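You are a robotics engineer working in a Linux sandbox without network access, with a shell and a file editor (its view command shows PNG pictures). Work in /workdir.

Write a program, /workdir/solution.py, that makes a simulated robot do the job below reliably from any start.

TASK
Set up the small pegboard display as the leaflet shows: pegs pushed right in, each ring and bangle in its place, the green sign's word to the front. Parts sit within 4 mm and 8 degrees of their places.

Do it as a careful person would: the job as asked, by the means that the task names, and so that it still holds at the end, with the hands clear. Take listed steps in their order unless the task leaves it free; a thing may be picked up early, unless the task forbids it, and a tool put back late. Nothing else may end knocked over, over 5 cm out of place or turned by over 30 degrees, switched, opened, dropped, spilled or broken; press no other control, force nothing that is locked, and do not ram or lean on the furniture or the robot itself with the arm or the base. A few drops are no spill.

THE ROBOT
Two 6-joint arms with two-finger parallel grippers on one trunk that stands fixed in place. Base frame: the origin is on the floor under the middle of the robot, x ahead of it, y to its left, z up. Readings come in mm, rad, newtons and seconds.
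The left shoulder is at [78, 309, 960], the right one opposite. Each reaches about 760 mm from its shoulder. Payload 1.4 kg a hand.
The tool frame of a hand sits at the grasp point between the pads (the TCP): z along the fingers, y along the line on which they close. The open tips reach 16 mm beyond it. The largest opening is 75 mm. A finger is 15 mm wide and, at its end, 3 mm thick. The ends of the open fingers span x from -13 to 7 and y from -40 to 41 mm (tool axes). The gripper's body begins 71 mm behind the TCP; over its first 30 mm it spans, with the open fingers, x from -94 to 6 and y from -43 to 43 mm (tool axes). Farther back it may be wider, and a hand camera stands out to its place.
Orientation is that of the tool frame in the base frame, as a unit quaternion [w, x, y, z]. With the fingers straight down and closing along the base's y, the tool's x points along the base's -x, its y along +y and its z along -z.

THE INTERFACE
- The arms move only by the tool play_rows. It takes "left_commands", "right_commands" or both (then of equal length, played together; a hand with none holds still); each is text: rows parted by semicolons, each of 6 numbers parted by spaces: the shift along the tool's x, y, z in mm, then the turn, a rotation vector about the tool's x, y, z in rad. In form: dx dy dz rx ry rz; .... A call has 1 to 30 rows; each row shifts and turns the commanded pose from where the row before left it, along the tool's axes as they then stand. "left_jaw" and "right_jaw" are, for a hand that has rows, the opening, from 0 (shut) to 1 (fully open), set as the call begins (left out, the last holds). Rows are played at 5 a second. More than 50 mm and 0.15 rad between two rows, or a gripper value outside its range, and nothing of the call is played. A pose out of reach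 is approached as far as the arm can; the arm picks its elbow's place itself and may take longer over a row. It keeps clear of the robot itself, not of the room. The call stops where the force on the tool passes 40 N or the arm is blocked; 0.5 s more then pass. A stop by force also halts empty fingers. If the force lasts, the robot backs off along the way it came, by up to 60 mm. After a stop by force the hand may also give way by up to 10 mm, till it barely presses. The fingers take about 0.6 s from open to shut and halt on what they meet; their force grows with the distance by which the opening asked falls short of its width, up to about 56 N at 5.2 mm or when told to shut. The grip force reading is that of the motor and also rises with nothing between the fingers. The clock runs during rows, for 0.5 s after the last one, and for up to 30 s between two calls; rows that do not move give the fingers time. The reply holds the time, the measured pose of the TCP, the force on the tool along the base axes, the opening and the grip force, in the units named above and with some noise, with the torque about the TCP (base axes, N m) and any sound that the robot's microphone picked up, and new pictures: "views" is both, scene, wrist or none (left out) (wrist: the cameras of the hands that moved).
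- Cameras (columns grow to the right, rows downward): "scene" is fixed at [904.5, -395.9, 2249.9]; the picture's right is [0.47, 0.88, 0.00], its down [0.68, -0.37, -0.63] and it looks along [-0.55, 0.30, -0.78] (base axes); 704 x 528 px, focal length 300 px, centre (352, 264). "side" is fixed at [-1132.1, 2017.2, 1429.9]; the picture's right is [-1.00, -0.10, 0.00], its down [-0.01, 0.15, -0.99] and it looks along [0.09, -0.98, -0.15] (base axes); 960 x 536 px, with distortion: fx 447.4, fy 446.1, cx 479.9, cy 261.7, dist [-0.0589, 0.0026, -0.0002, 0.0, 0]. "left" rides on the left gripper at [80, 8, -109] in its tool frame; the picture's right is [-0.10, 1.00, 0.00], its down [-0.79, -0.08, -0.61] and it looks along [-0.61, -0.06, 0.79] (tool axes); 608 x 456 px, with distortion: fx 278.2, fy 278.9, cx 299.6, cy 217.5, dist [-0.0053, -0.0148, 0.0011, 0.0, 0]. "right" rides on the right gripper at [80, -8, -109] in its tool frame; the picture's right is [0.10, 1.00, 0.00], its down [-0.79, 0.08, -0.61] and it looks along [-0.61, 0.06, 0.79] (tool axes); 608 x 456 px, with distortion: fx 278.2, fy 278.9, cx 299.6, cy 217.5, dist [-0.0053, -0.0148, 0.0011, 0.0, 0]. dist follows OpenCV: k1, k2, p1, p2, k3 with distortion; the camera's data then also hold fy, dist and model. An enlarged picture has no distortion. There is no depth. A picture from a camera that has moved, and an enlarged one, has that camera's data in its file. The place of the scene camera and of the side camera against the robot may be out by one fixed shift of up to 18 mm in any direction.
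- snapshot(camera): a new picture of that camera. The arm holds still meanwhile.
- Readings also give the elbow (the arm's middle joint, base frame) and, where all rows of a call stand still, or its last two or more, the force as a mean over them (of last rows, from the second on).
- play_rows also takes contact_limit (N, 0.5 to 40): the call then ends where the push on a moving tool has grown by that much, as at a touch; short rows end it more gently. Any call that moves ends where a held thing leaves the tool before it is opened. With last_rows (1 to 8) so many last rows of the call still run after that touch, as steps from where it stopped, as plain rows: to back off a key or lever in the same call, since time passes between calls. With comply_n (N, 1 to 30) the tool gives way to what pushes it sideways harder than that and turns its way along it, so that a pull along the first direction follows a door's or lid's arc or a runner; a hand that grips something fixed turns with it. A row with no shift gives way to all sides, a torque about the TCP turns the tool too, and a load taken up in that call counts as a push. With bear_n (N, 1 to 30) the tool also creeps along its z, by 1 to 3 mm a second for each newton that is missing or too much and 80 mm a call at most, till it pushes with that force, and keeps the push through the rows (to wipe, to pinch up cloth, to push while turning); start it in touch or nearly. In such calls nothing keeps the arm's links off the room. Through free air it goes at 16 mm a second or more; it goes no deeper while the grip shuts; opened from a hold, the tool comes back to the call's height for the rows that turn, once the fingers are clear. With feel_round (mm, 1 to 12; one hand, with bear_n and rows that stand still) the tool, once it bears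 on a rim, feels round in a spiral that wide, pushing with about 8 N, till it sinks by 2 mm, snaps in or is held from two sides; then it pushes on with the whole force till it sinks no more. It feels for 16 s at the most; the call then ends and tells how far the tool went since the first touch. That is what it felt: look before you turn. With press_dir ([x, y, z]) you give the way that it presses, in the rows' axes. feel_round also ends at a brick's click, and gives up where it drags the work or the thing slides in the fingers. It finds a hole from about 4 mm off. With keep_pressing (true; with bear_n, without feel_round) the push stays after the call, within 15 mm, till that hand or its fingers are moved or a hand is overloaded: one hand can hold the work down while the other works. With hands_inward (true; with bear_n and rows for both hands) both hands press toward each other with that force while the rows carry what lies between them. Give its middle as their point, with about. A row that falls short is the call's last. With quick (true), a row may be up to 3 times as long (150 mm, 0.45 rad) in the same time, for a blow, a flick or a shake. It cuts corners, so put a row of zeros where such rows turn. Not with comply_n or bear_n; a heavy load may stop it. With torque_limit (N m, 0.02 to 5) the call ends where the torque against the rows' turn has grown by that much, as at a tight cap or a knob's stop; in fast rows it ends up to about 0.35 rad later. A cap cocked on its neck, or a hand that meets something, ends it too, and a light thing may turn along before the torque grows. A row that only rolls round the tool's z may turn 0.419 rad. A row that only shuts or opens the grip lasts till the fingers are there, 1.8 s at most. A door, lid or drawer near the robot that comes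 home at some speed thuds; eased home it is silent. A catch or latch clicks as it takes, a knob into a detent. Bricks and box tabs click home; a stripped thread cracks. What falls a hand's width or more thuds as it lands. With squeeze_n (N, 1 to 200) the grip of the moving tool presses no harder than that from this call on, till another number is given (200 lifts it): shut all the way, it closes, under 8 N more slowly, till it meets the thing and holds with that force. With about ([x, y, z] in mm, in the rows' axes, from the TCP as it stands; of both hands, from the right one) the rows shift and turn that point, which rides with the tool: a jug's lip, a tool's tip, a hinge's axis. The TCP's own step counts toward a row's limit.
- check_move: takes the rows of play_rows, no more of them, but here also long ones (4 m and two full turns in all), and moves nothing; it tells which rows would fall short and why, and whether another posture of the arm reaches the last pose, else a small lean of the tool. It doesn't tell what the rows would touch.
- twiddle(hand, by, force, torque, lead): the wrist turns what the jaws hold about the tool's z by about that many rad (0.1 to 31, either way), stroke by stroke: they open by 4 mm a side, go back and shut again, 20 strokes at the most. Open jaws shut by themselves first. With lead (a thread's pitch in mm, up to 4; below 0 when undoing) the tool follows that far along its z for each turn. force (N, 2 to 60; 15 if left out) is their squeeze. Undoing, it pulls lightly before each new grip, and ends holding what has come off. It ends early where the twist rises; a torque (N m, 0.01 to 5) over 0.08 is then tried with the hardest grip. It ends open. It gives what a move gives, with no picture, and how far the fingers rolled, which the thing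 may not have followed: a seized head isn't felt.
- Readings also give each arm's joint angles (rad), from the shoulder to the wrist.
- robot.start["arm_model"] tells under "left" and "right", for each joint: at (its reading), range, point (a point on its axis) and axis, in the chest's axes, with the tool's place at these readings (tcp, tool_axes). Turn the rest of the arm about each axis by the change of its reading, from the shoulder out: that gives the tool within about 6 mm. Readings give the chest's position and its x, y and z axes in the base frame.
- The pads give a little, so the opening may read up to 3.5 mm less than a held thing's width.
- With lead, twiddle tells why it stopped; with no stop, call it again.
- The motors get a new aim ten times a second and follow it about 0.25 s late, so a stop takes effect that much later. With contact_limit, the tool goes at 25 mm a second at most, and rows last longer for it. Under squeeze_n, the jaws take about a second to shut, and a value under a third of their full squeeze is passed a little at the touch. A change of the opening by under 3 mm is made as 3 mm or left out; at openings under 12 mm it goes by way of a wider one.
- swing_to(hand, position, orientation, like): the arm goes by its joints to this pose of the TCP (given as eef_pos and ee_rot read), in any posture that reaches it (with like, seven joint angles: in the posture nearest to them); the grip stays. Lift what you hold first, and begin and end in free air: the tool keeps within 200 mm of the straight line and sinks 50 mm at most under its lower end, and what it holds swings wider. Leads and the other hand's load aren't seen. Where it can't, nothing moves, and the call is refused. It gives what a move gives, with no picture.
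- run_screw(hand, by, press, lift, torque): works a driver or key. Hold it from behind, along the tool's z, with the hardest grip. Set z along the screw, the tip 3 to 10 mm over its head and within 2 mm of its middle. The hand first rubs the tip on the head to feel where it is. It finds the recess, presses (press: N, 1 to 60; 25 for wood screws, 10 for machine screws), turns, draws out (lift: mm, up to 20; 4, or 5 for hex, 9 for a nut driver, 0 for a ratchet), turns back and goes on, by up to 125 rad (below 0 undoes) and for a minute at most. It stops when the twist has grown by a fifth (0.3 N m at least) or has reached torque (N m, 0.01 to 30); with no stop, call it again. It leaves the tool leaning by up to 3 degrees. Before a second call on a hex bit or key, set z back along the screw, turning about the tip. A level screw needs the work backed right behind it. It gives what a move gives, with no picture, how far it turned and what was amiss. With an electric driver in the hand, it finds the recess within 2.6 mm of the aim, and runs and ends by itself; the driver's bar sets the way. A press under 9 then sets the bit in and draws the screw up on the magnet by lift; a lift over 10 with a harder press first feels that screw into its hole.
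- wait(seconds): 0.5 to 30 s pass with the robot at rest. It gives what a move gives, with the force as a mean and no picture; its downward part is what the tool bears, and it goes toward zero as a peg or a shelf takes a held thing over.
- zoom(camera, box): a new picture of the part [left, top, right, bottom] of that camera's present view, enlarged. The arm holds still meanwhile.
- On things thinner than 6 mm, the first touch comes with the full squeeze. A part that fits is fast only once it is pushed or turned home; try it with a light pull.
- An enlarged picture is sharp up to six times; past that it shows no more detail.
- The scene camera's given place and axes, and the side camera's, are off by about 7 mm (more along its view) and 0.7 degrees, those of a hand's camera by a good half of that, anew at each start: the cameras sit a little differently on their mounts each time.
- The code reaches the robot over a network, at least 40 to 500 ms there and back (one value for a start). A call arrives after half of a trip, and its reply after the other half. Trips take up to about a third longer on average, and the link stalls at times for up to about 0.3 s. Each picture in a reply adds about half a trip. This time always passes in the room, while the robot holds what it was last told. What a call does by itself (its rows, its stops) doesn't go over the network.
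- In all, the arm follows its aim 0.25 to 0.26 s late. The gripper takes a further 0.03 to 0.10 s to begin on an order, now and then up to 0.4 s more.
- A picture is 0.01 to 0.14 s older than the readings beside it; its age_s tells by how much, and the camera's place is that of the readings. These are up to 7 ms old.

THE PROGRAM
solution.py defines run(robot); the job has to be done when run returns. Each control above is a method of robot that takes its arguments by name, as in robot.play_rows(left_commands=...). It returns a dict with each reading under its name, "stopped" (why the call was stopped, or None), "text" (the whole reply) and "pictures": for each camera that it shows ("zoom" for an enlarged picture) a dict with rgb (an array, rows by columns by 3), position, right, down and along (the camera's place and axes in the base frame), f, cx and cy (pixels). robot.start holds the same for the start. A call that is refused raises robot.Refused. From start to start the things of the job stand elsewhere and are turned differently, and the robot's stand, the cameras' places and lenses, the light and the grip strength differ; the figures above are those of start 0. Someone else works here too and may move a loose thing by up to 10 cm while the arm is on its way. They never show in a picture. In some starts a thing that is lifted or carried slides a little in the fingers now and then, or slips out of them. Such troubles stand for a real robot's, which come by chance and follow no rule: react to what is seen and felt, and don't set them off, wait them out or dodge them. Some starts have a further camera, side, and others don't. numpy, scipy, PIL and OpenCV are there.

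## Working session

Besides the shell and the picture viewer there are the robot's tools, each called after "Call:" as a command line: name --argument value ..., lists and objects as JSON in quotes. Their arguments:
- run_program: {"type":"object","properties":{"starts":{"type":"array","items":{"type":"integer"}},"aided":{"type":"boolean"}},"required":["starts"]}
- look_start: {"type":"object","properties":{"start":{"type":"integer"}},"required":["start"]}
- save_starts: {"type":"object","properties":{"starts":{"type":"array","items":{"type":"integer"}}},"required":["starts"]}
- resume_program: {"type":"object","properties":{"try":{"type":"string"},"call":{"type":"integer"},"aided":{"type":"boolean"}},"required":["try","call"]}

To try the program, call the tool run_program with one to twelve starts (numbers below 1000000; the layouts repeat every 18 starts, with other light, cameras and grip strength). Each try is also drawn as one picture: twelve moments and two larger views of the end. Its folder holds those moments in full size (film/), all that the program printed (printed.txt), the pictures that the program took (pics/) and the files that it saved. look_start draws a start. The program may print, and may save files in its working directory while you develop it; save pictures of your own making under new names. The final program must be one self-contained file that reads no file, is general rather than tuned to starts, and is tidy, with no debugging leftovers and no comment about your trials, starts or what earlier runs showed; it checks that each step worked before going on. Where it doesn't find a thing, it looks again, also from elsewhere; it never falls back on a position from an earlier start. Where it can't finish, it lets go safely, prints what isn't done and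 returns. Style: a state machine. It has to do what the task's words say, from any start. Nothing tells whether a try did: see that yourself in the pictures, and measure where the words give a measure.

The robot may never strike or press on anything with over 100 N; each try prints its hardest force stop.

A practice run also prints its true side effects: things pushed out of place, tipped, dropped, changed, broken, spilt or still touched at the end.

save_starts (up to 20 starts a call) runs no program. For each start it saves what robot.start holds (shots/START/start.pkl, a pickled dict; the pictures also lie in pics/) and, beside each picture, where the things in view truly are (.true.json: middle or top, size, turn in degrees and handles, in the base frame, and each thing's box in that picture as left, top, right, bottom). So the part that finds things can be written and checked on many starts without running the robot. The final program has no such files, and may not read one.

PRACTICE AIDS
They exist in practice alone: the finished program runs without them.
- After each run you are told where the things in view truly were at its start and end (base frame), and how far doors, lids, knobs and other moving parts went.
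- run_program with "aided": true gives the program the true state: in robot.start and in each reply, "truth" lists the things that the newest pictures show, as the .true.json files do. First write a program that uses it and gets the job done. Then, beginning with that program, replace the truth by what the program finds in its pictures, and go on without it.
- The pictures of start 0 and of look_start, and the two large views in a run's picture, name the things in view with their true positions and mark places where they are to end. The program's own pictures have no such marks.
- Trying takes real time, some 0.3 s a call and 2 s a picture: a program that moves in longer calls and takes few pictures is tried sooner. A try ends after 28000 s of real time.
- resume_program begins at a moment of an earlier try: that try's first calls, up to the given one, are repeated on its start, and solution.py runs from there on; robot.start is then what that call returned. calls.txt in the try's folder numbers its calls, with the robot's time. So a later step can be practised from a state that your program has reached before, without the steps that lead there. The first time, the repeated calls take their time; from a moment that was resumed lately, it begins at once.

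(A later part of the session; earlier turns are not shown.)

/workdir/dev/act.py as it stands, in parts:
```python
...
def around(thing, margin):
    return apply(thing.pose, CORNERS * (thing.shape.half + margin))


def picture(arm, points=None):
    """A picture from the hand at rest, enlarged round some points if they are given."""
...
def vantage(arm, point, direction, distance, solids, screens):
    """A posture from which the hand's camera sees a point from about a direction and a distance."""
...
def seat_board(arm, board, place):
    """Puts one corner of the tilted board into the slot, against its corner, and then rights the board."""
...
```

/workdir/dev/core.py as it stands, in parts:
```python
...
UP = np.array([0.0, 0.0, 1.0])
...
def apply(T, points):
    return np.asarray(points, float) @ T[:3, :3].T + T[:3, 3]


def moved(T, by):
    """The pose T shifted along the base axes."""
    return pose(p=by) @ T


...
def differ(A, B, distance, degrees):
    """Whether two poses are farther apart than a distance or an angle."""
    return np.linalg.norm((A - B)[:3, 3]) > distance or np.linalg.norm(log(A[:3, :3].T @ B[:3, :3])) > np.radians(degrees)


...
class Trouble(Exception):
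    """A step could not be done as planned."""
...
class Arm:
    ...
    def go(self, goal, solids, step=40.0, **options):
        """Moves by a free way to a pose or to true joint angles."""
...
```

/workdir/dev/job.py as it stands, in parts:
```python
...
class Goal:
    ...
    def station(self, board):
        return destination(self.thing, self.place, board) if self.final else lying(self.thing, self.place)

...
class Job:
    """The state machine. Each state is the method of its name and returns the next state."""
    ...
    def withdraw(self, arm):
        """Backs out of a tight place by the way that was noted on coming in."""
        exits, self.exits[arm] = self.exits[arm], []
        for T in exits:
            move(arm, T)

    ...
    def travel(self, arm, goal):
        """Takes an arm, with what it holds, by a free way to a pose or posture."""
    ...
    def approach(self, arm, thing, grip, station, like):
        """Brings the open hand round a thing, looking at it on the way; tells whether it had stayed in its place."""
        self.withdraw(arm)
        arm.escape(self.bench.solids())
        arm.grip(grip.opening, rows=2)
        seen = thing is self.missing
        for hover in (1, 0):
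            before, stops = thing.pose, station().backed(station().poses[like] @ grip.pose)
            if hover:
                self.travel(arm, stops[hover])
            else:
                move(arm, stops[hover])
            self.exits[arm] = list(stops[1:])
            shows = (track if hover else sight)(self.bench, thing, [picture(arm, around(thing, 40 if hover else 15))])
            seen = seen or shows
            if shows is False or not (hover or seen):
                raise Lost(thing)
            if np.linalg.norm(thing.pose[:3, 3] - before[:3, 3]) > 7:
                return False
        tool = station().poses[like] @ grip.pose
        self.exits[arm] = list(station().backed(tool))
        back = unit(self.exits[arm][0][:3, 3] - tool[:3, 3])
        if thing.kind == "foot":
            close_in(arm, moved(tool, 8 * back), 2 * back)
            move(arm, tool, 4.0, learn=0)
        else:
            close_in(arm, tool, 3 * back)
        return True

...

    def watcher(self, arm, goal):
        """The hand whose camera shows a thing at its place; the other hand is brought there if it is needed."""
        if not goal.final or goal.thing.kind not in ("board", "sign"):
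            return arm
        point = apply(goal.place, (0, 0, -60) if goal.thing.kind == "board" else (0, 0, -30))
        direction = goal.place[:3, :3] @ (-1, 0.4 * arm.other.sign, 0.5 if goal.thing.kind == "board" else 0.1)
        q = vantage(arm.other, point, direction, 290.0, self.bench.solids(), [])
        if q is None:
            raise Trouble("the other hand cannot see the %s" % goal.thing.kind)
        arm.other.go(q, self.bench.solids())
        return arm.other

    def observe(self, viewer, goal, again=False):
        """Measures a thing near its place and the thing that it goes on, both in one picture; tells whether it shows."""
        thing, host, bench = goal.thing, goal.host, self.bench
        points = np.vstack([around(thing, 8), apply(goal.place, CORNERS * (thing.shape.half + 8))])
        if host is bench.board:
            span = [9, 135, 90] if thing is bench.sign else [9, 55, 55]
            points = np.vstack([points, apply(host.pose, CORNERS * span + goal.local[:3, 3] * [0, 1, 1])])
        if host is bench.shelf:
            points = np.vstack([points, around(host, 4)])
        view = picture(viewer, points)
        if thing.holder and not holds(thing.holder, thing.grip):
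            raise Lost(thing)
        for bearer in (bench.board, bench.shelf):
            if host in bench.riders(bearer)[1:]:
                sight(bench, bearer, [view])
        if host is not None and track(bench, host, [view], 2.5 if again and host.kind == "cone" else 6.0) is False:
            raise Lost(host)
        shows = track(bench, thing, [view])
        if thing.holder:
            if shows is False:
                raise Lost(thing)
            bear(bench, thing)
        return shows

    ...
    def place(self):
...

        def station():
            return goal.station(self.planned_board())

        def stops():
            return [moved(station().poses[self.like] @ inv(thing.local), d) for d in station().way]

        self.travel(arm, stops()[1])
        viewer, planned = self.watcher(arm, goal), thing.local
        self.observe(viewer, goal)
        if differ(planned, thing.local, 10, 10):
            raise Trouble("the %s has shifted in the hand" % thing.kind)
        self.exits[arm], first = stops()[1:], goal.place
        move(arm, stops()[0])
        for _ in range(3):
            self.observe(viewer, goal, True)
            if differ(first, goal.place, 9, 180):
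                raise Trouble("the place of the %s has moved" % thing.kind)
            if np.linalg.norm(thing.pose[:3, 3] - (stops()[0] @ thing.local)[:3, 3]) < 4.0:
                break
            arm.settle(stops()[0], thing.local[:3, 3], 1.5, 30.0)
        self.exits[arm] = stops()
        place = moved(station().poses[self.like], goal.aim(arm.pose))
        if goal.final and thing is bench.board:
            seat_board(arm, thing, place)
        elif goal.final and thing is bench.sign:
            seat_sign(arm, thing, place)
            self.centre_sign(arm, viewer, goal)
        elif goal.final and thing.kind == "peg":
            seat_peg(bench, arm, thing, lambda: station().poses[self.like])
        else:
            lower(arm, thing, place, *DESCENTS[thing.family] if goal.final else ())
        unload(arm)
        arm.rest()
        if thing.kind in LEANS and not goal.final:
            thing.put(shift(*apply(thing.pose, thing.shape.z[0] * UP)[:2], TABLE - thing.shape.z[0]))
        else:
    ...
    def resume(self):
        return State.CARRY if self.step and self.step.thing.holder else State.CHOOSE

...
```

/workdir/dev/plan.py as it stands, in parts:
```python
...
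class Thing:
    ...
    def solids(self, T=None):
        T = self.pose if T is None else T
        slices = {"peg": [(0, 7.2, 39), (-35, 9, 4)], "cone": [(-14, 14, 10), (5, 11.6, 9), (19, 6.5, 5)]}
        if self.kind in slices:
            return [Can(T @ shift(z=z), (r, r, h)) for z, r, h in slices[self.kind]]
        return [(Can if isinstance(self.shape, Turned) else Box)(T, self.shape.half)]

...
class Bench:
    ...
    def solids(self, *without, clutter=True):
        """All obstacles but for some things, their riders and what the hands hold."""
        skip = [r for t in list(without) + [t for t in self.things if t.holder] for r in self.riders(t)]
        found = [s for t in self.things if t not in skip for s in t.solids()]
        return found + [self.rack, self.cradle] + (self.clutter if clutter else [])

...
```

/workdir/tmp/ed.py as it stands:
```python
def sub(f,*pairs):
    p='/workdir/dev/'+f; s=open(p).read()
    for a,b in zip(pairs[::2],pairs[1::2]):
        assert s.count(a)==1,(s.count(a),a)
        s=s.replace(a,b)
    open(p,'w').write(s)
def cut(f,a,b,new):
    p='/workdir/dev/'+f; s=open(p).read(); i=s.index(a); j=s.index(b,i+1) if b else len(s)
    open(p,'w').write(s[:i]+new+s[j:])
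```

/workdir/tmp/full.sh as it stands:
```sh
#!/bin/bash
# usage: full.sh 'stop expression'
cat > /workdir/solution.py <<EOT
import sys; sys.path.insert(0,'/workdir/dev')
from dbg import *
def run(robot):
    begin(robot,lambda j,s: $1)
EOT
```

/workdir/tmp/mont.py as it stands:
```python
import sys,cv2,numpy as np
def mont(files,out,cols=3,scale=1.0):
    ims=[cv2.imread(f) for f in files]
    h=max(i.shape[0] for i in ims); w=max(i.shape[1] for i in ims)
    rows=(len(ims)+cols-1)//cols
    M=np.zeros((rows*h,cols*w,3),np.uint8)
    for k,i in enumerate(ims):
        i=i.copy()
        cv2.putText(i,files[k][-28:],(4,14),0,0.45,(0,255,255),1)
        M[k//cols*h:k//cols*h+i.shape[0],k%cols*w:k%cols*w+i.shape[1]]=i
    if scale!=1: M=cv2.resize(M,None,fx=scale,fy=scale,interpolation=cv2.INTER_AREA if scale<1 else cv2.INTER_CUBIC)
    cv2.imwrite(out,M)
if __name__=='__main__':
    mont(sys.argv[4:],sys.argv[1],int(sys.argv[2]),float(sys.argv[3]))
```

Call:
run_program --starts '[109,110,111,112]'

```text
start 109: the program ran to its end; ended at 1953 s after 1164 calls; force stops 0; side effects: none; picture: runs/065_start109/film.png
truly, at the start (base frame, mm): display foot middle [466.0, 83.0, 757.0], turned -92.0 degrees; small pegboard middle [473.0, 362.0, 865.0], turned -4.0 degrees; display peg middle [278.0, 168.0, 759.0], turned -79.0 degrees; display peg middle [285.0, 130.0, 759.0], turned -79.0 degrees; display peg middle [292.0, 95.0, 759.0], turned -79.0 degrees; display peg middle [299.0, 60.0, 759.0], turned -79.0 degrees; display peg middle [307.0, 24.0, 759.0], turned -79.0 degrees; display peg middle [314.0, -11.0, 759.0], turned -79.0 degrees; ring shelf middle [289.0, 294.0, 748.0], turned -79.0 degrees; ring cone middle [571.0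, -87.0, 764.0], turned -59.0 degrees; wide band ring middle [435.0, -106.0, 744.0], turned -69.0 degrees; ring cone middle [520.0, -166.0, 764.0], turned -49.0 degrees; wide band ring middle [492.0, -260.0, 744.0], turned -86.0 degrees; resin bangle middle [354.0, -230.0, 748.0], turned -84.0 degrees; resin bangle middle [261.0, -125.0, 748.0], turned -88.0 degrees; resin bangle middle [245.0, -248.0, 748.0], turned -88.0 degrees
truly, at the end (base frame, mm): display foot middle [502.0, 91.0, 757.0], turned -72.0 degrees; small pegboard middle [508.0, 93.0, 864.0], turned -72.0 degrees; display peg middle [451.0, 169.0, 809.0], turned -74.0 degrees; display peg middle [479.0, 83.0, 809.0], turned 103.0 degrees; display peg middle [507.0, -2.0, 854.0], turned 110.0 degrees; display peg middle [450.0, 167.0, 945.0], turned 111.0 degrees; display peg middle [478.0, 83.0, 945.0], turned 109.0 degrees; display peg middle [506.0, -2.0, 945.0], turned 107.0 degrees; ring shelf middle [460.0, 124.0, 817.0], turned 108.0 degrees; ring cone middle [447.0, 158.0, 846.0], turned 123.0 degrees; wide band ring middle [446.0, 158.0, 856.0], turned 82.0 degrees; ring cone middle [471.0, 89.0, 846.0], turned -152.0 degrees; wide band ring middle [471.0, 89.0, 856.0], turned -161.0 degrees; resin bangle middle [504.0, -5.0, 830.0], turned -69.0 degrees; resin bangle middle [446.0, 166.0, 920.0], turned -86.0 degrees; resin bangle middle [474.0, 82.0, 920.0], turned -3.0 degrees

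start 110: the program ran to its end; ended at 2237 s after 1277 calls; force stops 0; side effects: none; picture: runs/065_start110/film.png
truly, at the start (base frame, mm): display foot middle [519.0, -43.0, 757.0], turned -78.0 degrees; small pegboard middle [476.0, 272.0, 865.0], turned -2.0 degrees; display peg middle [269.0, 58.0, 759.0], turned -101.0 degrees; display peg middle [262.0, 21.0, 759.0], turned -101.0 degrees; display peg middle [255.0, -15.0, 759.0], turned -101.0 degrees; display peg middle [248.0, -50.0, 759.0], turned -101.0 degrees; display peg middle [241.0, -85.0, 759.0], turned -101.0 degrees; display peg middle [234.0, -121.0, 759.0], turned -101.0 degrees; ring shelf middle [277.0, 146.0, 748.0], turned -19.0 degrees; ring cone middle [363.0, -117.0, 764.0], turned -91.0 degrees; wide band ring middle [471.0, -266.0, 744.0], turned -105.0 degrees; ring cone middle [576.0, -241.0, 764.0], turned -102.0 degrees; wide band ring middle [458.0, -340.0, 744.0], turned -72.0 degrees; resin bangle middle [379.0, -351.0, 748.0], turned -90.0 degrees; resin bangle middle [254.0, -224.0, 748.0], turned 81.0 degrees; resin bangle middle [241.0, -340.0, 748.0], turned -100.0 degrees
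truly, at the end (base frame, mm): display foot middle [504.0, -22.0, 757.0], turned -66.0 degrees; small pegboard middle [510.0, -18.0, 864.0], turned -66.0 degrees; display peg middle [445.0, 52.0, 809.0], turned 111.0 degrees; display peg middle [482.0, -30.0, 809.0], turned 108.0 degrees; display peg middle [518.0, -112.0, 855.0], turned -54.0 degrees; display peg middle [444.0, 50.0, 945.0], turned -78.0 degrees; display peg middle [481.0, -31.0, 945.0], turned -82.0 degrees; display peg middle [517.0, -113.0, 945.0], turned 113.0 degrees; ring shelf middle [458.0, 8.0, 817.0], turned 114.0 degrees; ring cone middle [443.0, 40.0, 846.0], turned -52.0 degrees; ring cone middle [473.0, -25.0, 846.0], turned 103.0 degrees; resin bangle middle [514.0, -113.0, 830.0], turned 118.0 degrees; resin bangle middle [439.0, 46.0, 920.0], turned 117.0 degrees; resin bangle middle [477.0, -31.0, 920.0], turned 93.0 degrees; resin bangle middle [513.0, -113.0, 920.0], turned -64.0 degrees; header sign middle [509.0, -18.0, 990.0], turned -66.0 degrees
the teal is off by 1.1 mm and 8 degrees
the purple is off by 1.7 mm and 7 degrees

start 111: the program ran to its end; ended at 1688 s after 593 calls; force stops 0; side effects: none; picture: runs/065_start111/film.png
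truly, at the start (base frame, mm): display foot middle [584.0, 124.0, 757.0], turned -89.0 degrees; small pegboard middle [555.0, 430.0, 865.0], turned -2.0 degrees; display peg middle [433.0, 198.0, 759.0], turned -104.0 degrees; display peg middle [424.0, 160.0, 759.0], turned -104.0 degrees; display peg middle [416.0, 125.0, 759.0], turned -104.0 degrees; display peg middle [407.0, 90.0, 759.0], turned -104.0 degrees; display peg middle [398.0, 55.0, 759.0], turned -104.0 degrees; display peg middle [390.0, 21.0, 759.0], turned -104.0 degrees; ring shelf middle [393.0, 280.0, 748.0], turned -2.0 degrees; ring cone middle [690.0, 24.0, 764.0], turned -39.0 degrees; wide band ring middle [607.0, -119.0, 744.0], turned -94.0 degrees; ring cone middle [650.0, -69.0, 764.0], turned 97.0 degrees; wide band ring middle [562.0, -120.0, 744.0], turned -121.0 degrees; resin bangle middle [480.0, -200.0, 748.0], turned -92.0 degrees; resin bangle middle [370.0, -80.0, 748.0], turned -91.0 degrees; resin bangle middle [363.0, -186.0, 748.0], turned -91.0 degrees
truly, at the end (base frame, mm): display foot middle [607.0, 153.0, 757.0], turned -58.0 degrees; small pegboard middle [554.0, 157.0, 783.0], turned -30.0 degrees; display peg middle [433.0, 198.0, 759.0], turned -104.0 degrees; display peg middle [424.0, 160.0, 759.0], turned -104.0 degrees; display peg middle [416.0, 125.0, 759.0], turned -104.0 degrees; display peg middle [407.0, 90.0, 759.0], turned -104.0 degrees; display peg middle [398.0, 55.0, 759.0], turned -104.0 degrees; display peg middle [390.0, 21.0, 759.0], turned -104.0 degrees; ring shelf middle [393.0, 280.0, 748.0], turned -2.0 degrees; ring cone middle [319.0, 143.0, 764.0], turned 33.0 degrees; wide band ring middle [607.0, -119.0, 744.0], turned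 -94.0 degrees; ring cone middle [650.0, -69.0, 764.0], turned 97.0 degrees; wide band ring middle [562.0, -120.0, 744.0], turned -121.0 degrees; resin bangle middle [480.0, -200.0, 748.0], turned -92.0 degrees; resin bangle middle [370.0, -80.0, 748.0], turned -91.0 degrees; resin bangle middle [363.0, -186.0, 748.0], turned -91.0 degrees
pick: the cone is not where it was
pick: the cone is not where it was
place: the board has shifted in the hand
check: the foot is not where it was
search: the board is not where it was
search: the board is not where it was
search: the board is not where it was
search: the board is not where it was
search: the board is not where it was
search: the board is not where it was
search: the board is not where it was
not done: the board is not in its place
not done: the peg is not in its place
not done: the peg is not in its place
not done: the peg is not in its place
not done: the peg is not in its place
not done: the peg is not in its place
not done: the peg is not in its place
not done: the shelf is not in its place
not done: the ring is not in its place
not done: the cone is not in its place
not done: the ring is not in its place
not done: the cone is not in its place
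not done: the orange is not in its place
not done: the teal is not in its place
not done: the pink is not in its place
not done: the purple is not in its place
not done: the sign is not in its place

start 112: the program ran to its end; ended at 2456 s after 1496 calls; force stops 0; side effects: none; picture: runs/065_start112/film.png
truly, at the start (base frame, mm): display foot middle [600.0, -35.0, 757.0], turned -83.0 degrees; small pegboard middle [452.0, 271.0, 865.0], turned -11.0 degrees; display peg middle [377.0, 47.0, 759.0], turned -88.0 degrees; display peg middle [378.0, 8.0, 759.0], turned -88.0 degrees; display peg middle [380.0, -28.0, 759.0], turned -88.0 degrees; display peg middle [381.0, -64.0, 759.0], turned -88.0 degrees; display peg middle [382.0, -100.0, 759.0], turned -88.0 degrees; display peg middle [383.0, -135.0, 759.0], turned -88.0 degrees; ring shelf middle [418.0, 152.0, 748.0], turned 6.0 degrees; ring cone middle [481.0, -88.0, 764.0], turned -9.0 degrees; wide band ring middle [645.0, -292.0, 744.0], turned 11.0 degrees; ring cone middle [695.0, -366.0, 764.0], turned -174.0 degrees; wide band ring middle [593.0, -298.0, 744.0], turned -61.0 degrees; resin bangle middle [472.0, -347.0, 748.0], turned -92.0 degrees; resin bangle middle [354.0, -234.0, 748.0], turned 103.0 degrees; resin bangle middle [360.0, -340.0, 748.0], turned -90.0 degrees
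truly, at the end (base frame, mm): display foot middle [552.0, -27.0, 757.0], turned -68.0 degrees; small pegboard middle [558.0, -24.0, 864.0], turned -68.0 degrees; display peg middle [495.0, 48.0, 809.0], turned -66.0 degrees; display peg middle [529.0, -35.0, 809.0], turned 109.0 degrees; display peg middle [563.0, -119.0, 855.0], turned -53.0 degrees; display peg middle [495.0, 47.0, 945.0], turned 114.0 degrees; display peg middle [528.0, -35.0, 945.0], turned 110.0 degrees; display peg middle [562.0, -120.0, 945.0], turned -52.0 degrees; ring shelf middle [508.0, 5.0, 817.0], turned 112.0 degrees; ring cone middle [495.0, 38.0, 846.0], turned -138.0 degrees; wide band ring middle [520.0, -31.0, 856.0], turned -129.0 degrees; ring cone middle [521.0, -30.0, 846.0], turned 93.0 degrees; wide band ring middle [494.0, 38.0, 856.0], turned 172.0 degrees; resin bangle middle [559.0, -122.0, 830.0], turned 103.0 degrees; resin bangle middle [491.0, 44.0, 920.0], turned 111.0 degrees; resin bangle middle [524.0, -36.0, 920.0], turned 98.0 degrees
the purple is off by 2.8 mm and 2 degrees
```

```bash
cd /workdir; cp solution.py tmp/solution_065.py; ls runs/065_start111 runs/065_start111/film; wc -l runs/065_start111/calls.txt; sed -n '200,330p' runs/065_start111/calls.txt | cut -c1-150 | awk 'NR<4'; grep -n -i "stop\|thud\|left the\|slip" runs/065_start111/calls.txt | head
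```

```text
runs/065_start111:
calls.txt
film
film.png
pics
printed.txt
solution.py

runs/065_start111/film:
00_0s.png
01_35s.png
02_88s.png
03_132s.png
04_250s.png
05_378s.png
06_581s.png
07_810s.png
08_1012s.png
09_1182s.png
10_1471s.png
11_1688s.png
593 runs/065_start111/calls.txt
200 467.9 s snapshot
201 469.7 s play_rows
202 474.4 s play_rows
```

View /workdir/runs/065_start111/film.png

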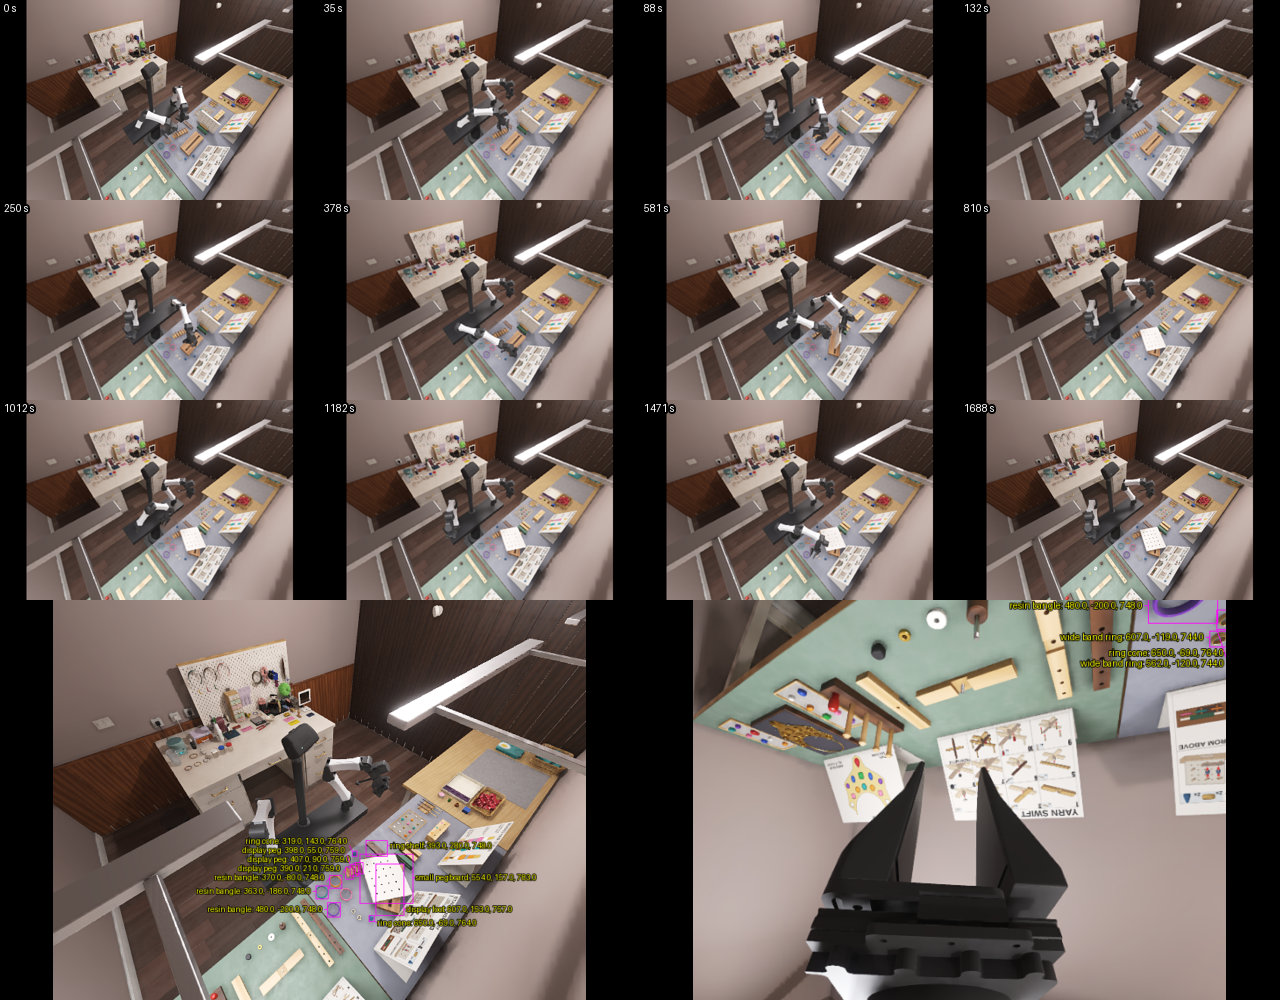

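```bash
cd /workdir; grep -n "snapshot\|zoom" runs/065_start111/calls.txt | awk -F'[: ]' '$2>195 && $2<300' | tr '\n' ';'; ls runs/065_start111/pics/*.png | sed 's/.*\///' | sort -n | awk -F_ '$1>195 && $1<300' | tr '\n' ' '
```

```text
200:200 467.9 s snapshot;204:204 476.2 s snapshot;207:207 479.4 s snapshot;212:212 485.7 s snapshot;215:215 489.1 s snapshot;222:222 501.4 s snapshot;226:226 514.7 s snapshot;229:229 518.8 s snapshot;234:234 533.4 s snapshot;237:237 537.4 s zoom;246:246 548.3 s zoom;269:269 592.5 s zoom;273:273 606.7 s zoom;277:277 624.2 s zoom;281:281 641.7 s zoom;284:284 652.5 s snapshot;288:288 664.9 s snapshot;292:292 676.4 s snapshot;296:296 690.8 s snapshot;299:299 696.9 s snapshot;196_zoom.png 214_zoom.png 219_left.png 222_zoom.png 237_left.png 242_left.png 245_left.png 250_left.png 253_left.png 261_left.png 265_right.png 268_left.png 274_right.png 277_zoom.png 286_zoom.png 
```

```bash
cd /workdir; P=runs/065_start111/pics; ls $P/*.png | sed 's/.*\///' | sort -n | awk -F_ '$1>285 && $1<340' | tr '\n' ' '; python tmp/mont.py tmp/m.jpg 4 0.62 $P/250_left.png $P/253_left.png $P/261_left.png $P/265_right.png $P/268_left.png $P/274_right.png $P/277_zoom.png $P/286_zoom.png $(ls $P/*.png | sed 's/.*\///' | sort -n | awk -F_ '$1>286' | head -4 | sed "s|^|$P/|")
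```

```text
286_zoom.png 311_zoom.png 315_zoom.png 320_zoom.png 324_zoom.png 328_left.png 332_right.png 336_left.png 
```

View /workdir/tmp/m.jpg

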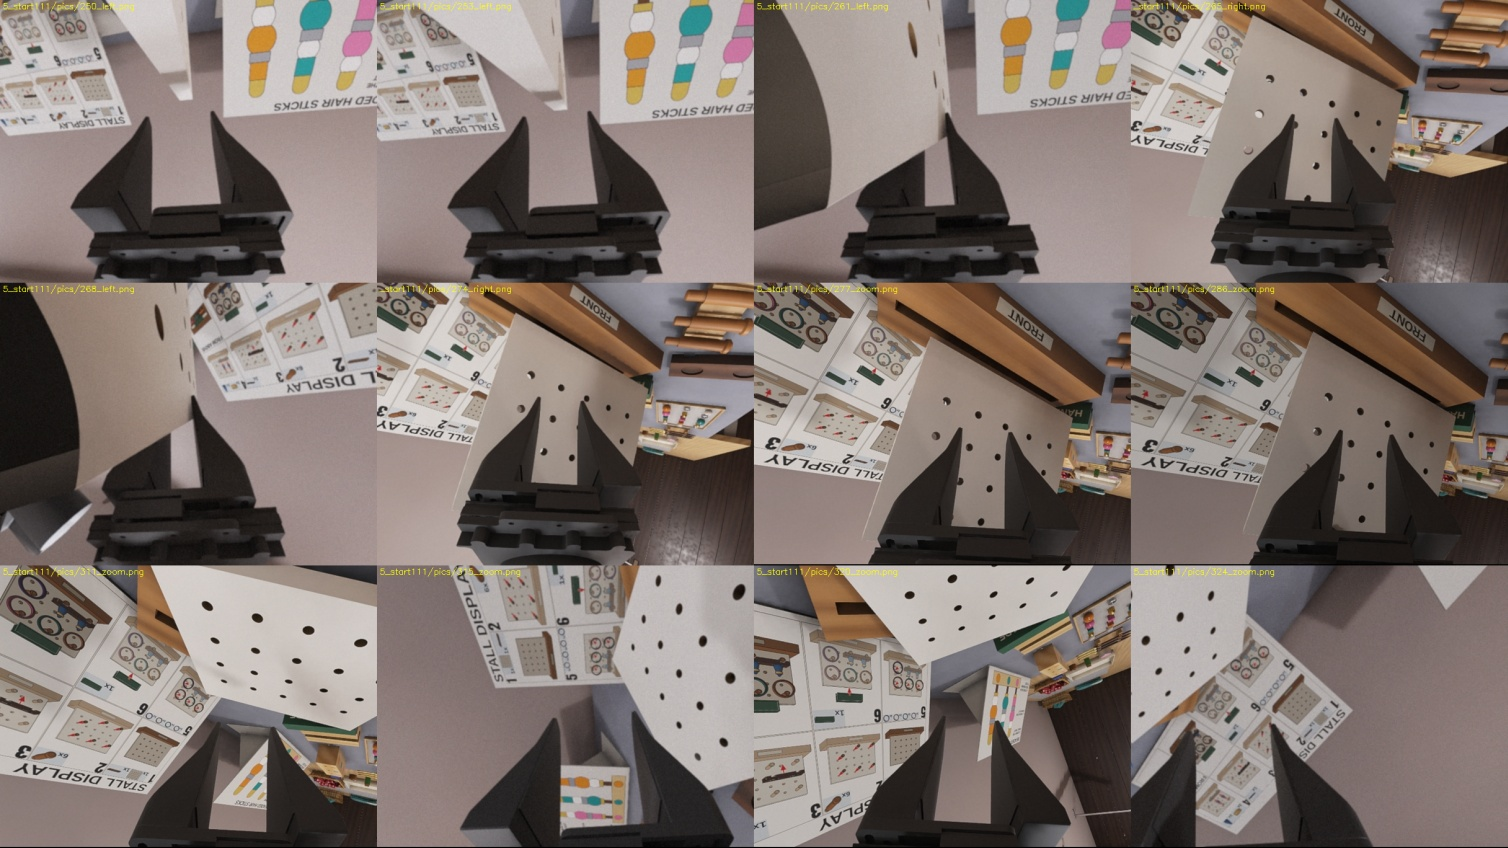

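```bash
cd /workdir; bash tmp/full.sh 'j.troubles[j.step]>=3 or (j.steps and j.steps[0].done)'; cat tmp/show.sh
```

```text
#!/bin/bash
# condensed log: show.sh RUN [from call]
awk -v c=${2:-0} -F'[][]' '$2>=c' /workdir/runs/$1/log.txt | grep -v "CARRY\|CHOOSE\|  grip\|  by " | sed 's/  */ /g; s/ sight//' | cut -c1-150
```

Call:
run_program --starts '[111]' --aided true

```text
start 111: the program ran to its end; ended at 460 s after 232 calls; force stops 0; side effects: none; picture: runs/066_start111/film.png
truly, at the start (base frame, mm): display foot middle [584.0, 124.0, 757.0], turned -89.0 degrees; small pegboard middle [555.0, 430.0, 865.0], turned -2.0 degrees; display peg middle [433.0, 198.0, 759.0], turned -104.0 degrees; display peg middle [424.0, 160.0, 759.0], turned -104.0 degrees; display peg middle [416.0, 125.0, 759.0], turned -104.0 degrees; display peg middle [407.0, 90.0, 759.0], turned -104.0 degrees; display peg middle [398.0, 55.0, 759.0], turned -104.0 degrees; display peg middle [390.0, 21.0, 759.0], turned -104.0 degrees; ring shelf middle [393.0, 280.0, 748.0], turned -2.0 degrees; ring cone middle [690.0, 24.0, 764.0], turned -39.0 degrees; wide band ring middle [607.0, -119.0, 744.0], turned -94.0 degrees; ring cone middle [650.0, -69.0, 764.0], turned 97.0 degrees; wide band ring middle [562.0, -120.0, 744.0], turned -121.0 degrees; resin bangle middle [480.0, -200.0, 748.0], turned -92.0 degrees; resin bangle middle [370.0, -80.0, 748.0], turned -91.0 degrees; resin bangle middle [363.0, -186.0, 748.0], turned -91.0 degrees
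truly, at the end (base frame, mm): display foot middle [598.0, 154.0, 757.0], turned -57.0 degrees; small pegboard middle [605.0, 158.0, 864.0], turned -57.0 degrees; display peg middle [433.0, 198.0, 759.0], turned -104.0 degrees; display peg middle [424.0, 160.0, 759.0], turned -104.0 degrees; display peg middle [416.0, 125.0, 759.0], turned -104.0 degrees; display peg middle [407.0, 90.0, 759.0], turned -104.0 degrees; display peg middle [398.0, 55.0, 759.0], turned -104.0 degrees; display peg middle [390.0, 21.0, 759.0], turned -104.0 degrees; ring shelf middle [393.0, 280.0, 748.0], turned -2.0 degrees; ring cone middle [320.0, 60.0, 764.0], turned 21.0 degrees; ring cone middle [650.0, -69.0, 764.0], turned 97.0 degrees; resin bangle middle [480.0, -200.0, 748.0], turned -92.0 degrees; resin bangle middle [370.0, -80.0, 748.0], turned -91.0 degrees; resin bangle middle [363.0, -186.0, 748.0], turned -91.0 degrees; resin bangle middle [469.0, -86.0, 748.0], turned -93.0 degrees; header sign middle [564.0, 351.0, 762.0], turned 0.0 degrees
pick: the board is not where it was
```

```bash
cd /workdir; bash tmp/show.sh 066_start111 | cut -c1-130
```

```text
[0] SURVEY 0s
[76] aligned 15 [0.6 0.94 1.3 ]
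[76] foot [580.04 121.35 1.14]
[76] PREPARE 141s
[76] PICK cone 159s
[80] cone sup 0.97/0.96 n 76 d [-0. 2.2 0. ] [-0. -0.1 -0. ] err [-0.3 2.4 -0. ]
[83] cone sup 0.95/0.95 n 40 d [-2.9 -1.7 0.2] [ 0. -0. -0.] err [-3.2 0.7 0.2]
[89] settle 0.78 in 5
[94] cone held sup 0.95/0.95 n 75 d [-2.1 0.4 2.9] [ 0.2 -0.4 -0.4] err [0.1 1.9 0.7]
[94] PLACE cone 198s
[97] cone held sup 1.00/1.00 n 71 d [ 0.2 0. -0.2] [-0.1 0.6 0.1] err [-0.5 0.2 1.1]
[100] cone held sup 0.99/0.99 n 77 d [-0.3 0.1 0.3] [-0.1 -1.2 0.2] err [-0.2 0.6 1.6]
[111] settle 0.70 in 10
[114] settle 1.45 in 3
[120] cone sup 0.97/0.93 n 98 d [ 0.7 -0.7 1.6] [0.1 0.2 0. ] err [-0.7 0.1 1.6]
[120] PREPARE cone 227s
[120] SLIDE board 227s
[125] foot sup 0.96/0.96 n 203 d [-0.1 -0.2 -0.5] [-0.1 0.3 -0.3] err [-0.3 -0.7 -0.3]
[128] foot sup 0.99/1.00 n 203 d [ 1. 0.4 -0.1] [ 0. -0.6 0.3] err [ 0.6 -0.3 -0.4]
[133] settle 0.86 in 4
[143] foot sup 0.98/0.98 n 175 d [-0.9 -1. -0.4] [-0. 0.3 -0.4] err [-0.5 0.7 -0.4]
[143] foot [601.93 151.54 31.59] goal [604. 151.35 32. ]
[143] PREPARE board 255s
[143] PICK board 255s
[147] board sup 0.90/0.95 n 166 d [0.2 0.5 1.6] [ 0.1 0.1 -0.3] err [0.4 0.2 1.8]
[150] board sup 0.95/0.96 n 194 d [22.6 0.1 0.7] [ 0. 0.5 -0.8] err [23. 0.3 2.5]
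[150] PICK board 263s
[155] board sup 0.94/0.94 n 180 d [0.4 1.5 2.9] [ 0.1 0.8 -0.5] err [23.4 1.8 5.4]
[158] board sup 0.86/0.88 n 176 d [0.2 1.2 1.1] [ 0. 0.1 -0.7] err [23.6 3. 6.5]
[163] settle 19.01 in 4
[165] TROUBLE the board is not where it was ['pick']
[165] RECOVER board 278s
[167] SEARCH board 279s
[177] PICK board 301s
[182] board sup 0.96/0.96 n 164 d [-0.6 2.1 0.9] [ 0.2 0.2 -0.8] err [0.2 1.3 2.3]
[185] board sup 0.94/0.99 n 172 d [0. 1.4 0.9] [ 0. 0.3 -0.6] err [0.2 2.6 3.2]
[187] settle 0.82 in 1
[192] PLACE board 322s
[196] foot sup 0.84/0.85 n 229 d [ 0.3 1.2 -0. ] [ 0.2 -0.3 0.2] err [-0.2 2. -0.4]
[196] board held sup 0.89/0.88 n 370 d [ 2.4 0.8 -0.7] [-0.3 -0.8 -0.6] err [-0.4 1. 0.4]
[199] foot sup 0.87/0.98 n 240 d [ 0.5 -0. 0. ] [0.2 0.1 0.2] err [ 0.3 1.9 -0.3]
[199] board held sup 0.96/0.95 n 424 d [-0.4 -0.5 0.6] [ 0. -0. 0.1] err [-0.3 1.8 -0.1]
[207] settle 1.30 in 8
[209] foot sup 0.87/0.99 n 238 d [ 0.3 -0.2 0. ] [0. 0. 0.] err [ 0.6 1.8 -0.3]
[209] board held sup 0.92/0.93 n 439 d [0.8 0.8 0.2] [-0. 0. -0.1] err [0.6 0.8 0.3]
[214] settle 0.58 in 4
[230] CHECK board 404s
[232] foot sup 0.97/0.97 n 154 d [-7.2 0.8 -0.1] [ 0.2 -0.1 1. ] err [ 1.4 1.6 -0.4]
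[232] board sup 0.95/0.94 n 421 d [-0.9 0.1 0.8] [-0.5 0. -0.5] err [ 0.5 1.2 -0.1]
[232] misfit 0.5 mm 0.1 deg [ 0.07 -0.23 0.4 ]
```

```bash
cd /workdir; R=runs/066_start111; python tmp/mont.py tmp/m.jpg 3 0.83 $R/s0147.jpg $R/s0150.jpg $R/s0158.jpg; grep -n "^\[1[456]" $R/log.txt | cut -c1-170 | sed -n '4,30p'; cat tmp/t2.py; python tmp/t2.py 066_start111 158 166 | cut -c1-220
```

```text
29:[143] CHOOSE board 255s
30:[143] PICK board 255s
31:[147]   sight board   sup 0.90/0.95 n 166 d [0.2 0.5 1.6] [ 0.1  0.1 -0.3] err [0.4 0.2 1.8]
32:[150]   sight board   sup 0.95/0.96 n 194 d [22.6  0.1  0.7] [ 0.   0.5 -0.8] err [23.   0.3  2.5]
33:[150] PICK board 263s
34:[155]   sight board   sup 0.94/0.94 n 180 d [0.4 1.5 2.9] [ 0.1  0.8 -0.5] err [23.4  1.8  5.4]
35:[158]   sight board   sup 0.86/0.88 n 176 d [0.2 1.2 1.1] [ 0.   0.1 -0.7] err [23.6  3.   6.5]
36:[163]   settle 19.01 in 4
37:[164]   grip left 0.0
38:[165]   TROUBLE the board is not where it was ['pick']
39:[165] RECOVER board 278s
40:[167] SEARCH board 279s
from lg import *
np.set_printoptions(precision=1,suppress=True,linewidth=200)
run,c0,c1=sys.argv[1],int(sys.argv[2]),int(sys.argv[3])
last=None
for e,j in replay(run,c0,c1):
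    k=[a for a in j.arms if a.name+'_commands' in e['kw']]
    if not k: continue
    a=k[0]; T=a.pose; r=e['r']
    print(e['n'],a.name,T[:3,3],'dq',None if last is None else (a.read-last)*1000,'F',a.force,'clear %.1f'%a.clearance(a.q,j.bench.solids(*j.bench.all('cone'))),'room %.2f'%a.room(a.q)); last=a.read
print(np.round(a.q,2).tolist())
159 left [580.6 429.3 993.5] dq None F [ 4.5  1.3 11. ] clear 0.5 room 1.06
160 left [580.8 431.2 993.1] dq [ -2.5  -0.1   1.8  -4.1 -13.3  -3.5] F [-5.7 -1.4  6.8] clear 0.5 room 1.06
161 left [580.7 431.6 993.1] dq [ 1.2 -0.2  0.7 -1.1 -0.9  2.4] F [ 2.1  1.2 11.2] clear 0.5 room 1.06
162 left [580.8 431.7 993.5] dq [ 0.6 -1.8  2.6 -3.7  0.1 -0.6] F [ 3.4  0.6 12.2] clear 0.4 room 1.06
163 left [580.1 431.3 993.7] dq [-1.2 -5.7 10.  -8.4 -0.   0.2] F [-2.7 -0.7  9.7] clear 1.1 room 1.07
164 left [582.4 431.7 998.6] dq [ -0.9  -7.8   7.8 -24.8   1.2  -0.4] F [2.1 1.1 3.8] clear -1.3 room 1.08
165 left [ 584.   432.3 1001.9] dq [  0.7  -5.4   6.5 -19.1  -0.1   0.1] F [5.4 2.  4.9] clear -2.9 room 1.09
166 left [ 576.3  428.2 1001. ] dq [  3.7  17.6 -71.3 133.2  14.1   7.1] F [-3.9 -1.7 -1.7] clear 7.8 room 1.02
[0.32, 0.42, 1.47, 0.38, 1.89, 0.24]
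```

View /workdir/tmp/m.jpg

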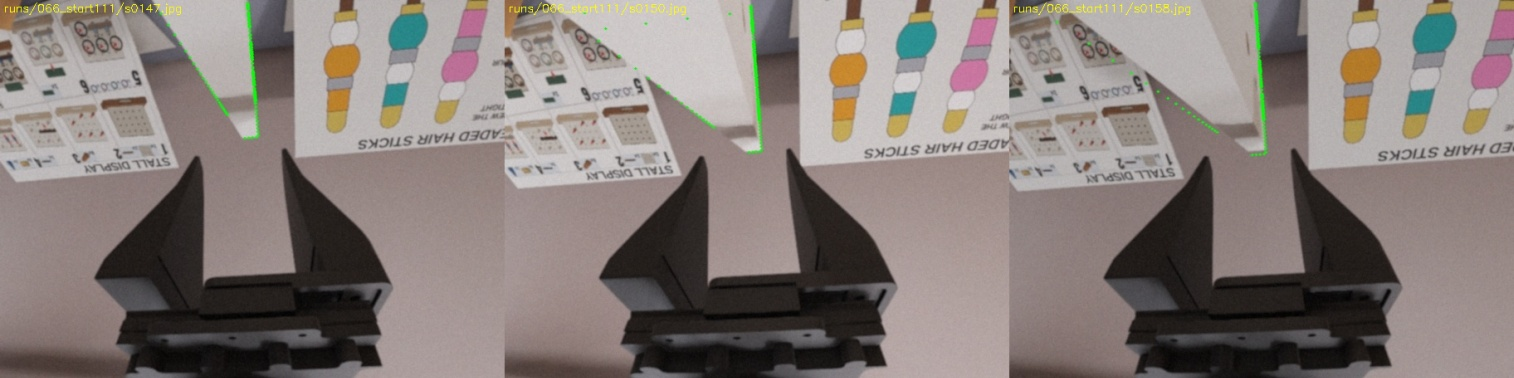

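```bash
cd /workdir/tmp; cat > e1.py <<'EOF'
from ed import *
cut('job.py','    def watcher(','    def observe(','''    def watcher(self, arm, thing, T):
        """Brings the other hand's camera to face the board or the sign at T, which an arm's own camera sees only edge-on."""
        other, tall = arm.other, thing is self.bench.board
        front = T[:3, 0] * np.sign(T[:3, 0] @ (other.base - T)[:3, 3])
        direction = front + 0.4 * other.sign * np.cross(front, UP) + (0.5 if tall else 0.1) * UP
        q = vantage(other, apply(T, (0, 0, -60 if tall else -30)), direction, 290.0, self.bench.solids(), [])
        if q is None:
            raise Trouble("the other hand cannot see the %s" % thing.kind)
        self.withdraw(other)
        other.go(q, self.bench.solids())
        return other

''')
sub('job.py','''        viewer, planned = self.watcher(arm, goal), thing.local
''','''        viewer = self.watcher(arm, thing, goal.place) if goal.final and thing.kind in ("board", "sign") else arm
        planned = thing.local
''','''            if hover:
                self.travel(arm, stops[hover])
            else:
''','''            if hover:
                self.travel(arm, stops[hover])
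                viewer = self.watcher(arm, thing, before) if thing is self.bench.board else arm
            else:
''','''[picture(arm, around(thing, 40 if hover else 15))]''','''[picture(viewer, around(thing, 40 if hover else 15))]''',
'''            seat_board(arm, thing, place)
''','''            seat_board(arm, thing, place)
            self.observe(viewer, goal)
            if differ(thing.pose, goal.place, 7, 4):
                raise Trouble("the board has not gone into the slot")
''')
EOF
python e1.py; python - <<'EOF'
import numpy as np
print(np.cross([-1,0,0],[0,0,1]), np.cross([0,-1,0],[0,0,1]))
EOF
```

```text
[0 1 0] [-1  0  0]
```

```bash
cd /workdir/tmp; cat > e1.py <<'EOF'
from ed import *
sub('job.py','def watcher(self, arm, thing, T):','def watcher(self, arm, thing, T, slant=0.4):','front + 0.4 * other.sign','front + slant * other.sign','self.watcher(arm, thing, before)','self.watcher(arm, thing, before, -0.2)')
EOF
python e1.py; cd ..; cat > solution.py <<'EOF'
import sys; sys.path.insert(0,'/workdir/dev')
from dbg import *
def run(robot):
    # test: grip the board 20 mm off its middle
    def before(j):
        ap=Job.approach
        def approach(s,arm,thing,grip,station,like):
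            def st():
                S=station(); S.poses=np.array([moved(T,[-22,0,0]) for T in S.poses]); return S
            Job.approach=ap
            return ap(s,arm,thing,grip,st,like)
        Job.approach=approach
    resume(robot,'066_start111',143,lambda j,s: j.troubles[j.step]>=4 or j.steps[0].done,before)
EOF
```

```text
(no output)
```

Call:
resume_program --try "066_start111" --call 143 --aided true

```text
start 111: the program ran to its end; ended at 590 s after 156 calls; force stops 0; side effects: show board is still touched; picture: runs/067_start111/film.png
truly, at the start (base frame, mm): display foot middle [584.0, 124.0, 757.0], turned -89.0 degrees; small pegboard middle [555.0, 430.0, 865.0], turned -2.0 degrees; display peg middle [433.0, 198.0, 759.0], turned -104.0 degrees; display peg middle [424.0, 160.0, 759.0], turned -104.0 degrees; display peg middle [416.0, 125.0, 759.0], turned -104.0 degrees; display peg middle [407.0, 90.0, 759.0], turned -104.0 degrees; display peg middle [398.0, 55.0, 759.0], turned -104.0 degrees; display peg middle [390.0, 21.0, 759.0], turned -104.0 degrees; ring shelf middle [393.0, 280.0, 748.0], turned -2.0 degrees; ring cone middle [690.0, 24.0, 764.0], turned -39.0 degrees; wide band ring middle [607.0, -119.0, 744.0], turned -94.0 degrees; ring cone middle [650.0, -69.0, 764.0], turned 97.0 degrees; wide band ring middle [562.0, -120.0, 744.0], turned -121.0 degrees; resin bangle middle [480.0, -200.0, 748.0], turned -92.0 degrees; resin bangle middle [370.0, -80.0, 748.0], turned -91.0 degrees; resin bangle middle [363.0, -186.0, 748.0], turned -91.0 degrees
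truly, at the end (base frame, mm): display foot middle [571.0, 158.0, 757.0], turned -56.0 degrees; small pegboard middle [570.0, 145.0, 913.0], turned -56.0 degrees; display peg middle [431.0, 197.0, 759.0], turned -104.0 degrees; display peg middle [423.0, 160.0, 759.0], turned -103.0 degrees; display peg middle [414.0, 125.0, 759.0], turned -103.0 degrees; display peg middle [406.0, 90.0, 759.0], turned -103.0 degrees; display peg middle [398.0, 55.0, 759.0], turned -103.0 degrees; display peg middle [389.0, 20.0, 759.0], turned -103.0 degrees; ring shelf middle [387.0, 286.0, 748.0], turned 4.0 degrees; ring cone middle [320.0, 60.0, 764.0], turned 21.0 degrees; ring cone middle [650.0, -69.0, 764.0], turned 97.0 degrees; resin bangle middle [480.0, -200.0, 748.0], turned -92.0 degrees; resin bangle middle [370.0, -80.0, 748.0], turned -91.0 degrees; resin bangle middle [363.0, -186.0, 748.0], turned -91.0 degrees; resin bangle middle [469.0, -86.0, 748.0], turned -93.0 degrees; header sign middle [564.0, 351.0, 762.0], turned 0.0 degrees
place: the board has not gone into the slot
place: the board has not gone into the slot
place: the board has not gone into the slot
place: the board has not gone into the slot
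```

```bash
cd /workdir; bash tmp/show.sh 067_start111 | cut -c1-130 | head -50; R=runs/067_start111; ls $R/s0*.jpg | head -12 | tr '\n' ' '
```

```text
[143] PREPARE board 143s
[143] PICK board 144s
[149] board sup 0.83/0.92 n 557 d [-3.1 2.5 0.4] [0.3 0. 0.4] err [-2.9 2.2 0.7]
[152] board sup 0.81/0.90 n 552 d [ 0.8 -0.7 -0.5] [-0.1 0. -0. ] err [-2. 1.5 0.2]
[154] settle 0.66 in 1
[159] PLACE board 168s
[165] foot sup 0.98/0.97 n 230 d [ 0. 1.3 -0.1] [ 0.1 -0.1 0.2] err [-0.4 2. -0.4]
[165] board held sup 0.90/0.87 n 372 d [-1.5 1. -0.4] [-0.1 -0.2 -0.2] err [-0.1 1.7 0.5]
[168] foot sup 0.92/0.99 n 243 d [0. 0.1 0.6] [ 0.2 -0.6 -0. ] err [-0.4 2.1 0.2]
[168] board held sup 0.95/0.94 n 432 d [ 0. -0.6 0.6] [ 0.2 0. -0.2] err [-0.3 1. 0.2]
[174] settle 0.94 in 5
[188] foot sup 0.99/1.00 n 142 d [-8.8 1. -0.8] [0.1 0.3 0.8] err [ 0.8 1.1 -0.7]
[188] board held sup 0.95/0.96 n 406 d [1. 1.2 0.1] [-0.3 0.3 0.1] err [-0.1 1. -0.7]
[188] TROUBLE the board has not gone into the slot ['place']
[188] RECOVER board 236s
[193] PLACE board 245s
[198] foot sup 0.97/0.98 n 177 d [-0.4 1.1 0.5] [ 0.2 -0.1 -0.1] err [ 0.4 2.1 -0.2]
[198] board held sup 0.93/0.92 n 361 d [ 0.1 -0.6 -1. ] [ 0.2 0. -0.2] err [-0.4 2.2 0.5]
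[201] foot sup 0.98/0.99 n 196 d [ 0.1 -0.4 -0. ] [ 0. -0. 0.1] err [ 0.5 1.8 -0.2]
[201] board held sup 0.95/0.96 n 401 d [-1.1 -0.8 0.1] [-0.1 -0.1 0. ] err [-0.3 1.8 -0.1]
[209] settle 0.85 in 7
[223] foot sup 0.96/0.96 n 154 d [-5.9 -1.1 -0.4] [-0.1 0.1 0.9] err [ 1.6 0.6 -0.6]
[223] board held sup 0.94/0.96 n 403 d [-0.3 1.4 1.6] [-0. -0.1 0.2] err [ 0.8 0.8 -0.5]
[223] TROUBLE the board has not gone into the slot ['place']
[223] RECOVER board 298s
[228] PLACE board 307s
[233] foot sup 0.96/0.97 n 173 d [-1.1 1.1 0.2] [ 0. -0. -0.1] err [ 0.5 1.8 -0.4]
[233] board held sup 0.92/0.91 n 366 d [ 1.5 -0.9 -1. ] [ 0.2 0.1 -0.3] err [ 0.2 2. -0.2]
[236] foot sup 0.98/0.98 n 188 d [ 0.5 -0.6 0. ] [ 0. -0. -0.] err [ 1. 1.1 -0.4]
[236] board held sup 0.91/0.93 n 397 d [-1.2 -0.1 0.5] [-0.1 0. 0.2] err [ 0.3 0.6 -0. ]
[238] settle 1.45 in 2
[240] foot sup 0.91/0.97 n 243 d [ 0.7 -0.8 0.2] [-0. -0.1 -0.2] err [ 1.7 0.3 -0.2]
[240] board held sup 0.93/0.95 n 414 d [-0.8 0.7 0.5] [-0. -0.1 -0.1] err [ 1.4 -0.6 -0.2]
[243] settle 1.33 in 2
[257] foot sup 0.99/0.99 n 144 d [-9.5 1.6 -0.6] [-0. 0.2 0.9] err [ 2.2 0.9 -0.8]
[257] board held sup 0.94/0.96 n 382 d [0.2 0.7 0.4] [-0.2 -0.2 0.3] err [ 1.3 0.2 -0.4]
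[257] TROUBLE the board has not gone into the slot ['place']
[257] RECOVER board 361s
[262] PLACE board 370s
[267] foot sup 0.96/0.96 n 166 d [-1. 1.7 0.9] [ 0.3 -0.6 -0. ] err [1.2 1.6 0.1]
[267] board held sup 0.91/0.92 n 383 d [ 1. -1.2 -1. ] [ 0.2 0.1 -0.2] err [0.2 1. 0.2]
[270] foot sup 0.98/0.99 n 187 d [-0.2 -0.4 -0.3] [-0.2 0.3 0. ] err [ 1. 1.2 -0.2]
[270] board held sup 0.92/0.94 n 410 d [-0.7 -0.1 -0.2] [-0. -0.1 -0. ] err [0.2 1. 0.1]
[275] settle 1.43 in 5
[277] foot sup 0.90/0.96 n 239 d [ 0.1 -0.1 -0.1] [-0. 0.1 0. ] err [ 1.2 1. -0.4]
[277] board held sup 0.92/0.95 n 425 d [ 0.1 0.4 -0.4] [-0.1 -0. -0. ] err [-0.5 1.7 -0.2]
[282] settle 1.07 in 4
[296] foot sup 1.00/1.00 n 158 d [-8.2 1.7 -0.5] [-0.1 0.1 0.9] err [ 1. 1.7 -0.9]
[296] board held sup 0.92/0.96 n 411 d [ 0.9 0.6 -0.1] [0. 0.1 0.1] err [-0.1 1.1 -0.5]
[296] TROUBLE the board has not gone into the slot ['place']
runs/067_start111/s0149.jpg runs/067_start111/s0152.jpg runs/067_start111/s0165.jpg runs/067_start111/s0168.jpg runs/067_start111/s0188.jpg runs/067_start111/s0198.jpg runs/067_start111/s0201.jpg runs/067_start111/s0223.jpg runs/067_start111/s0233.jpg runs/067_start111/s0236.jpg runs/067_start111/s0240.jpg runs/067_start111/s0257.jpg 
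```

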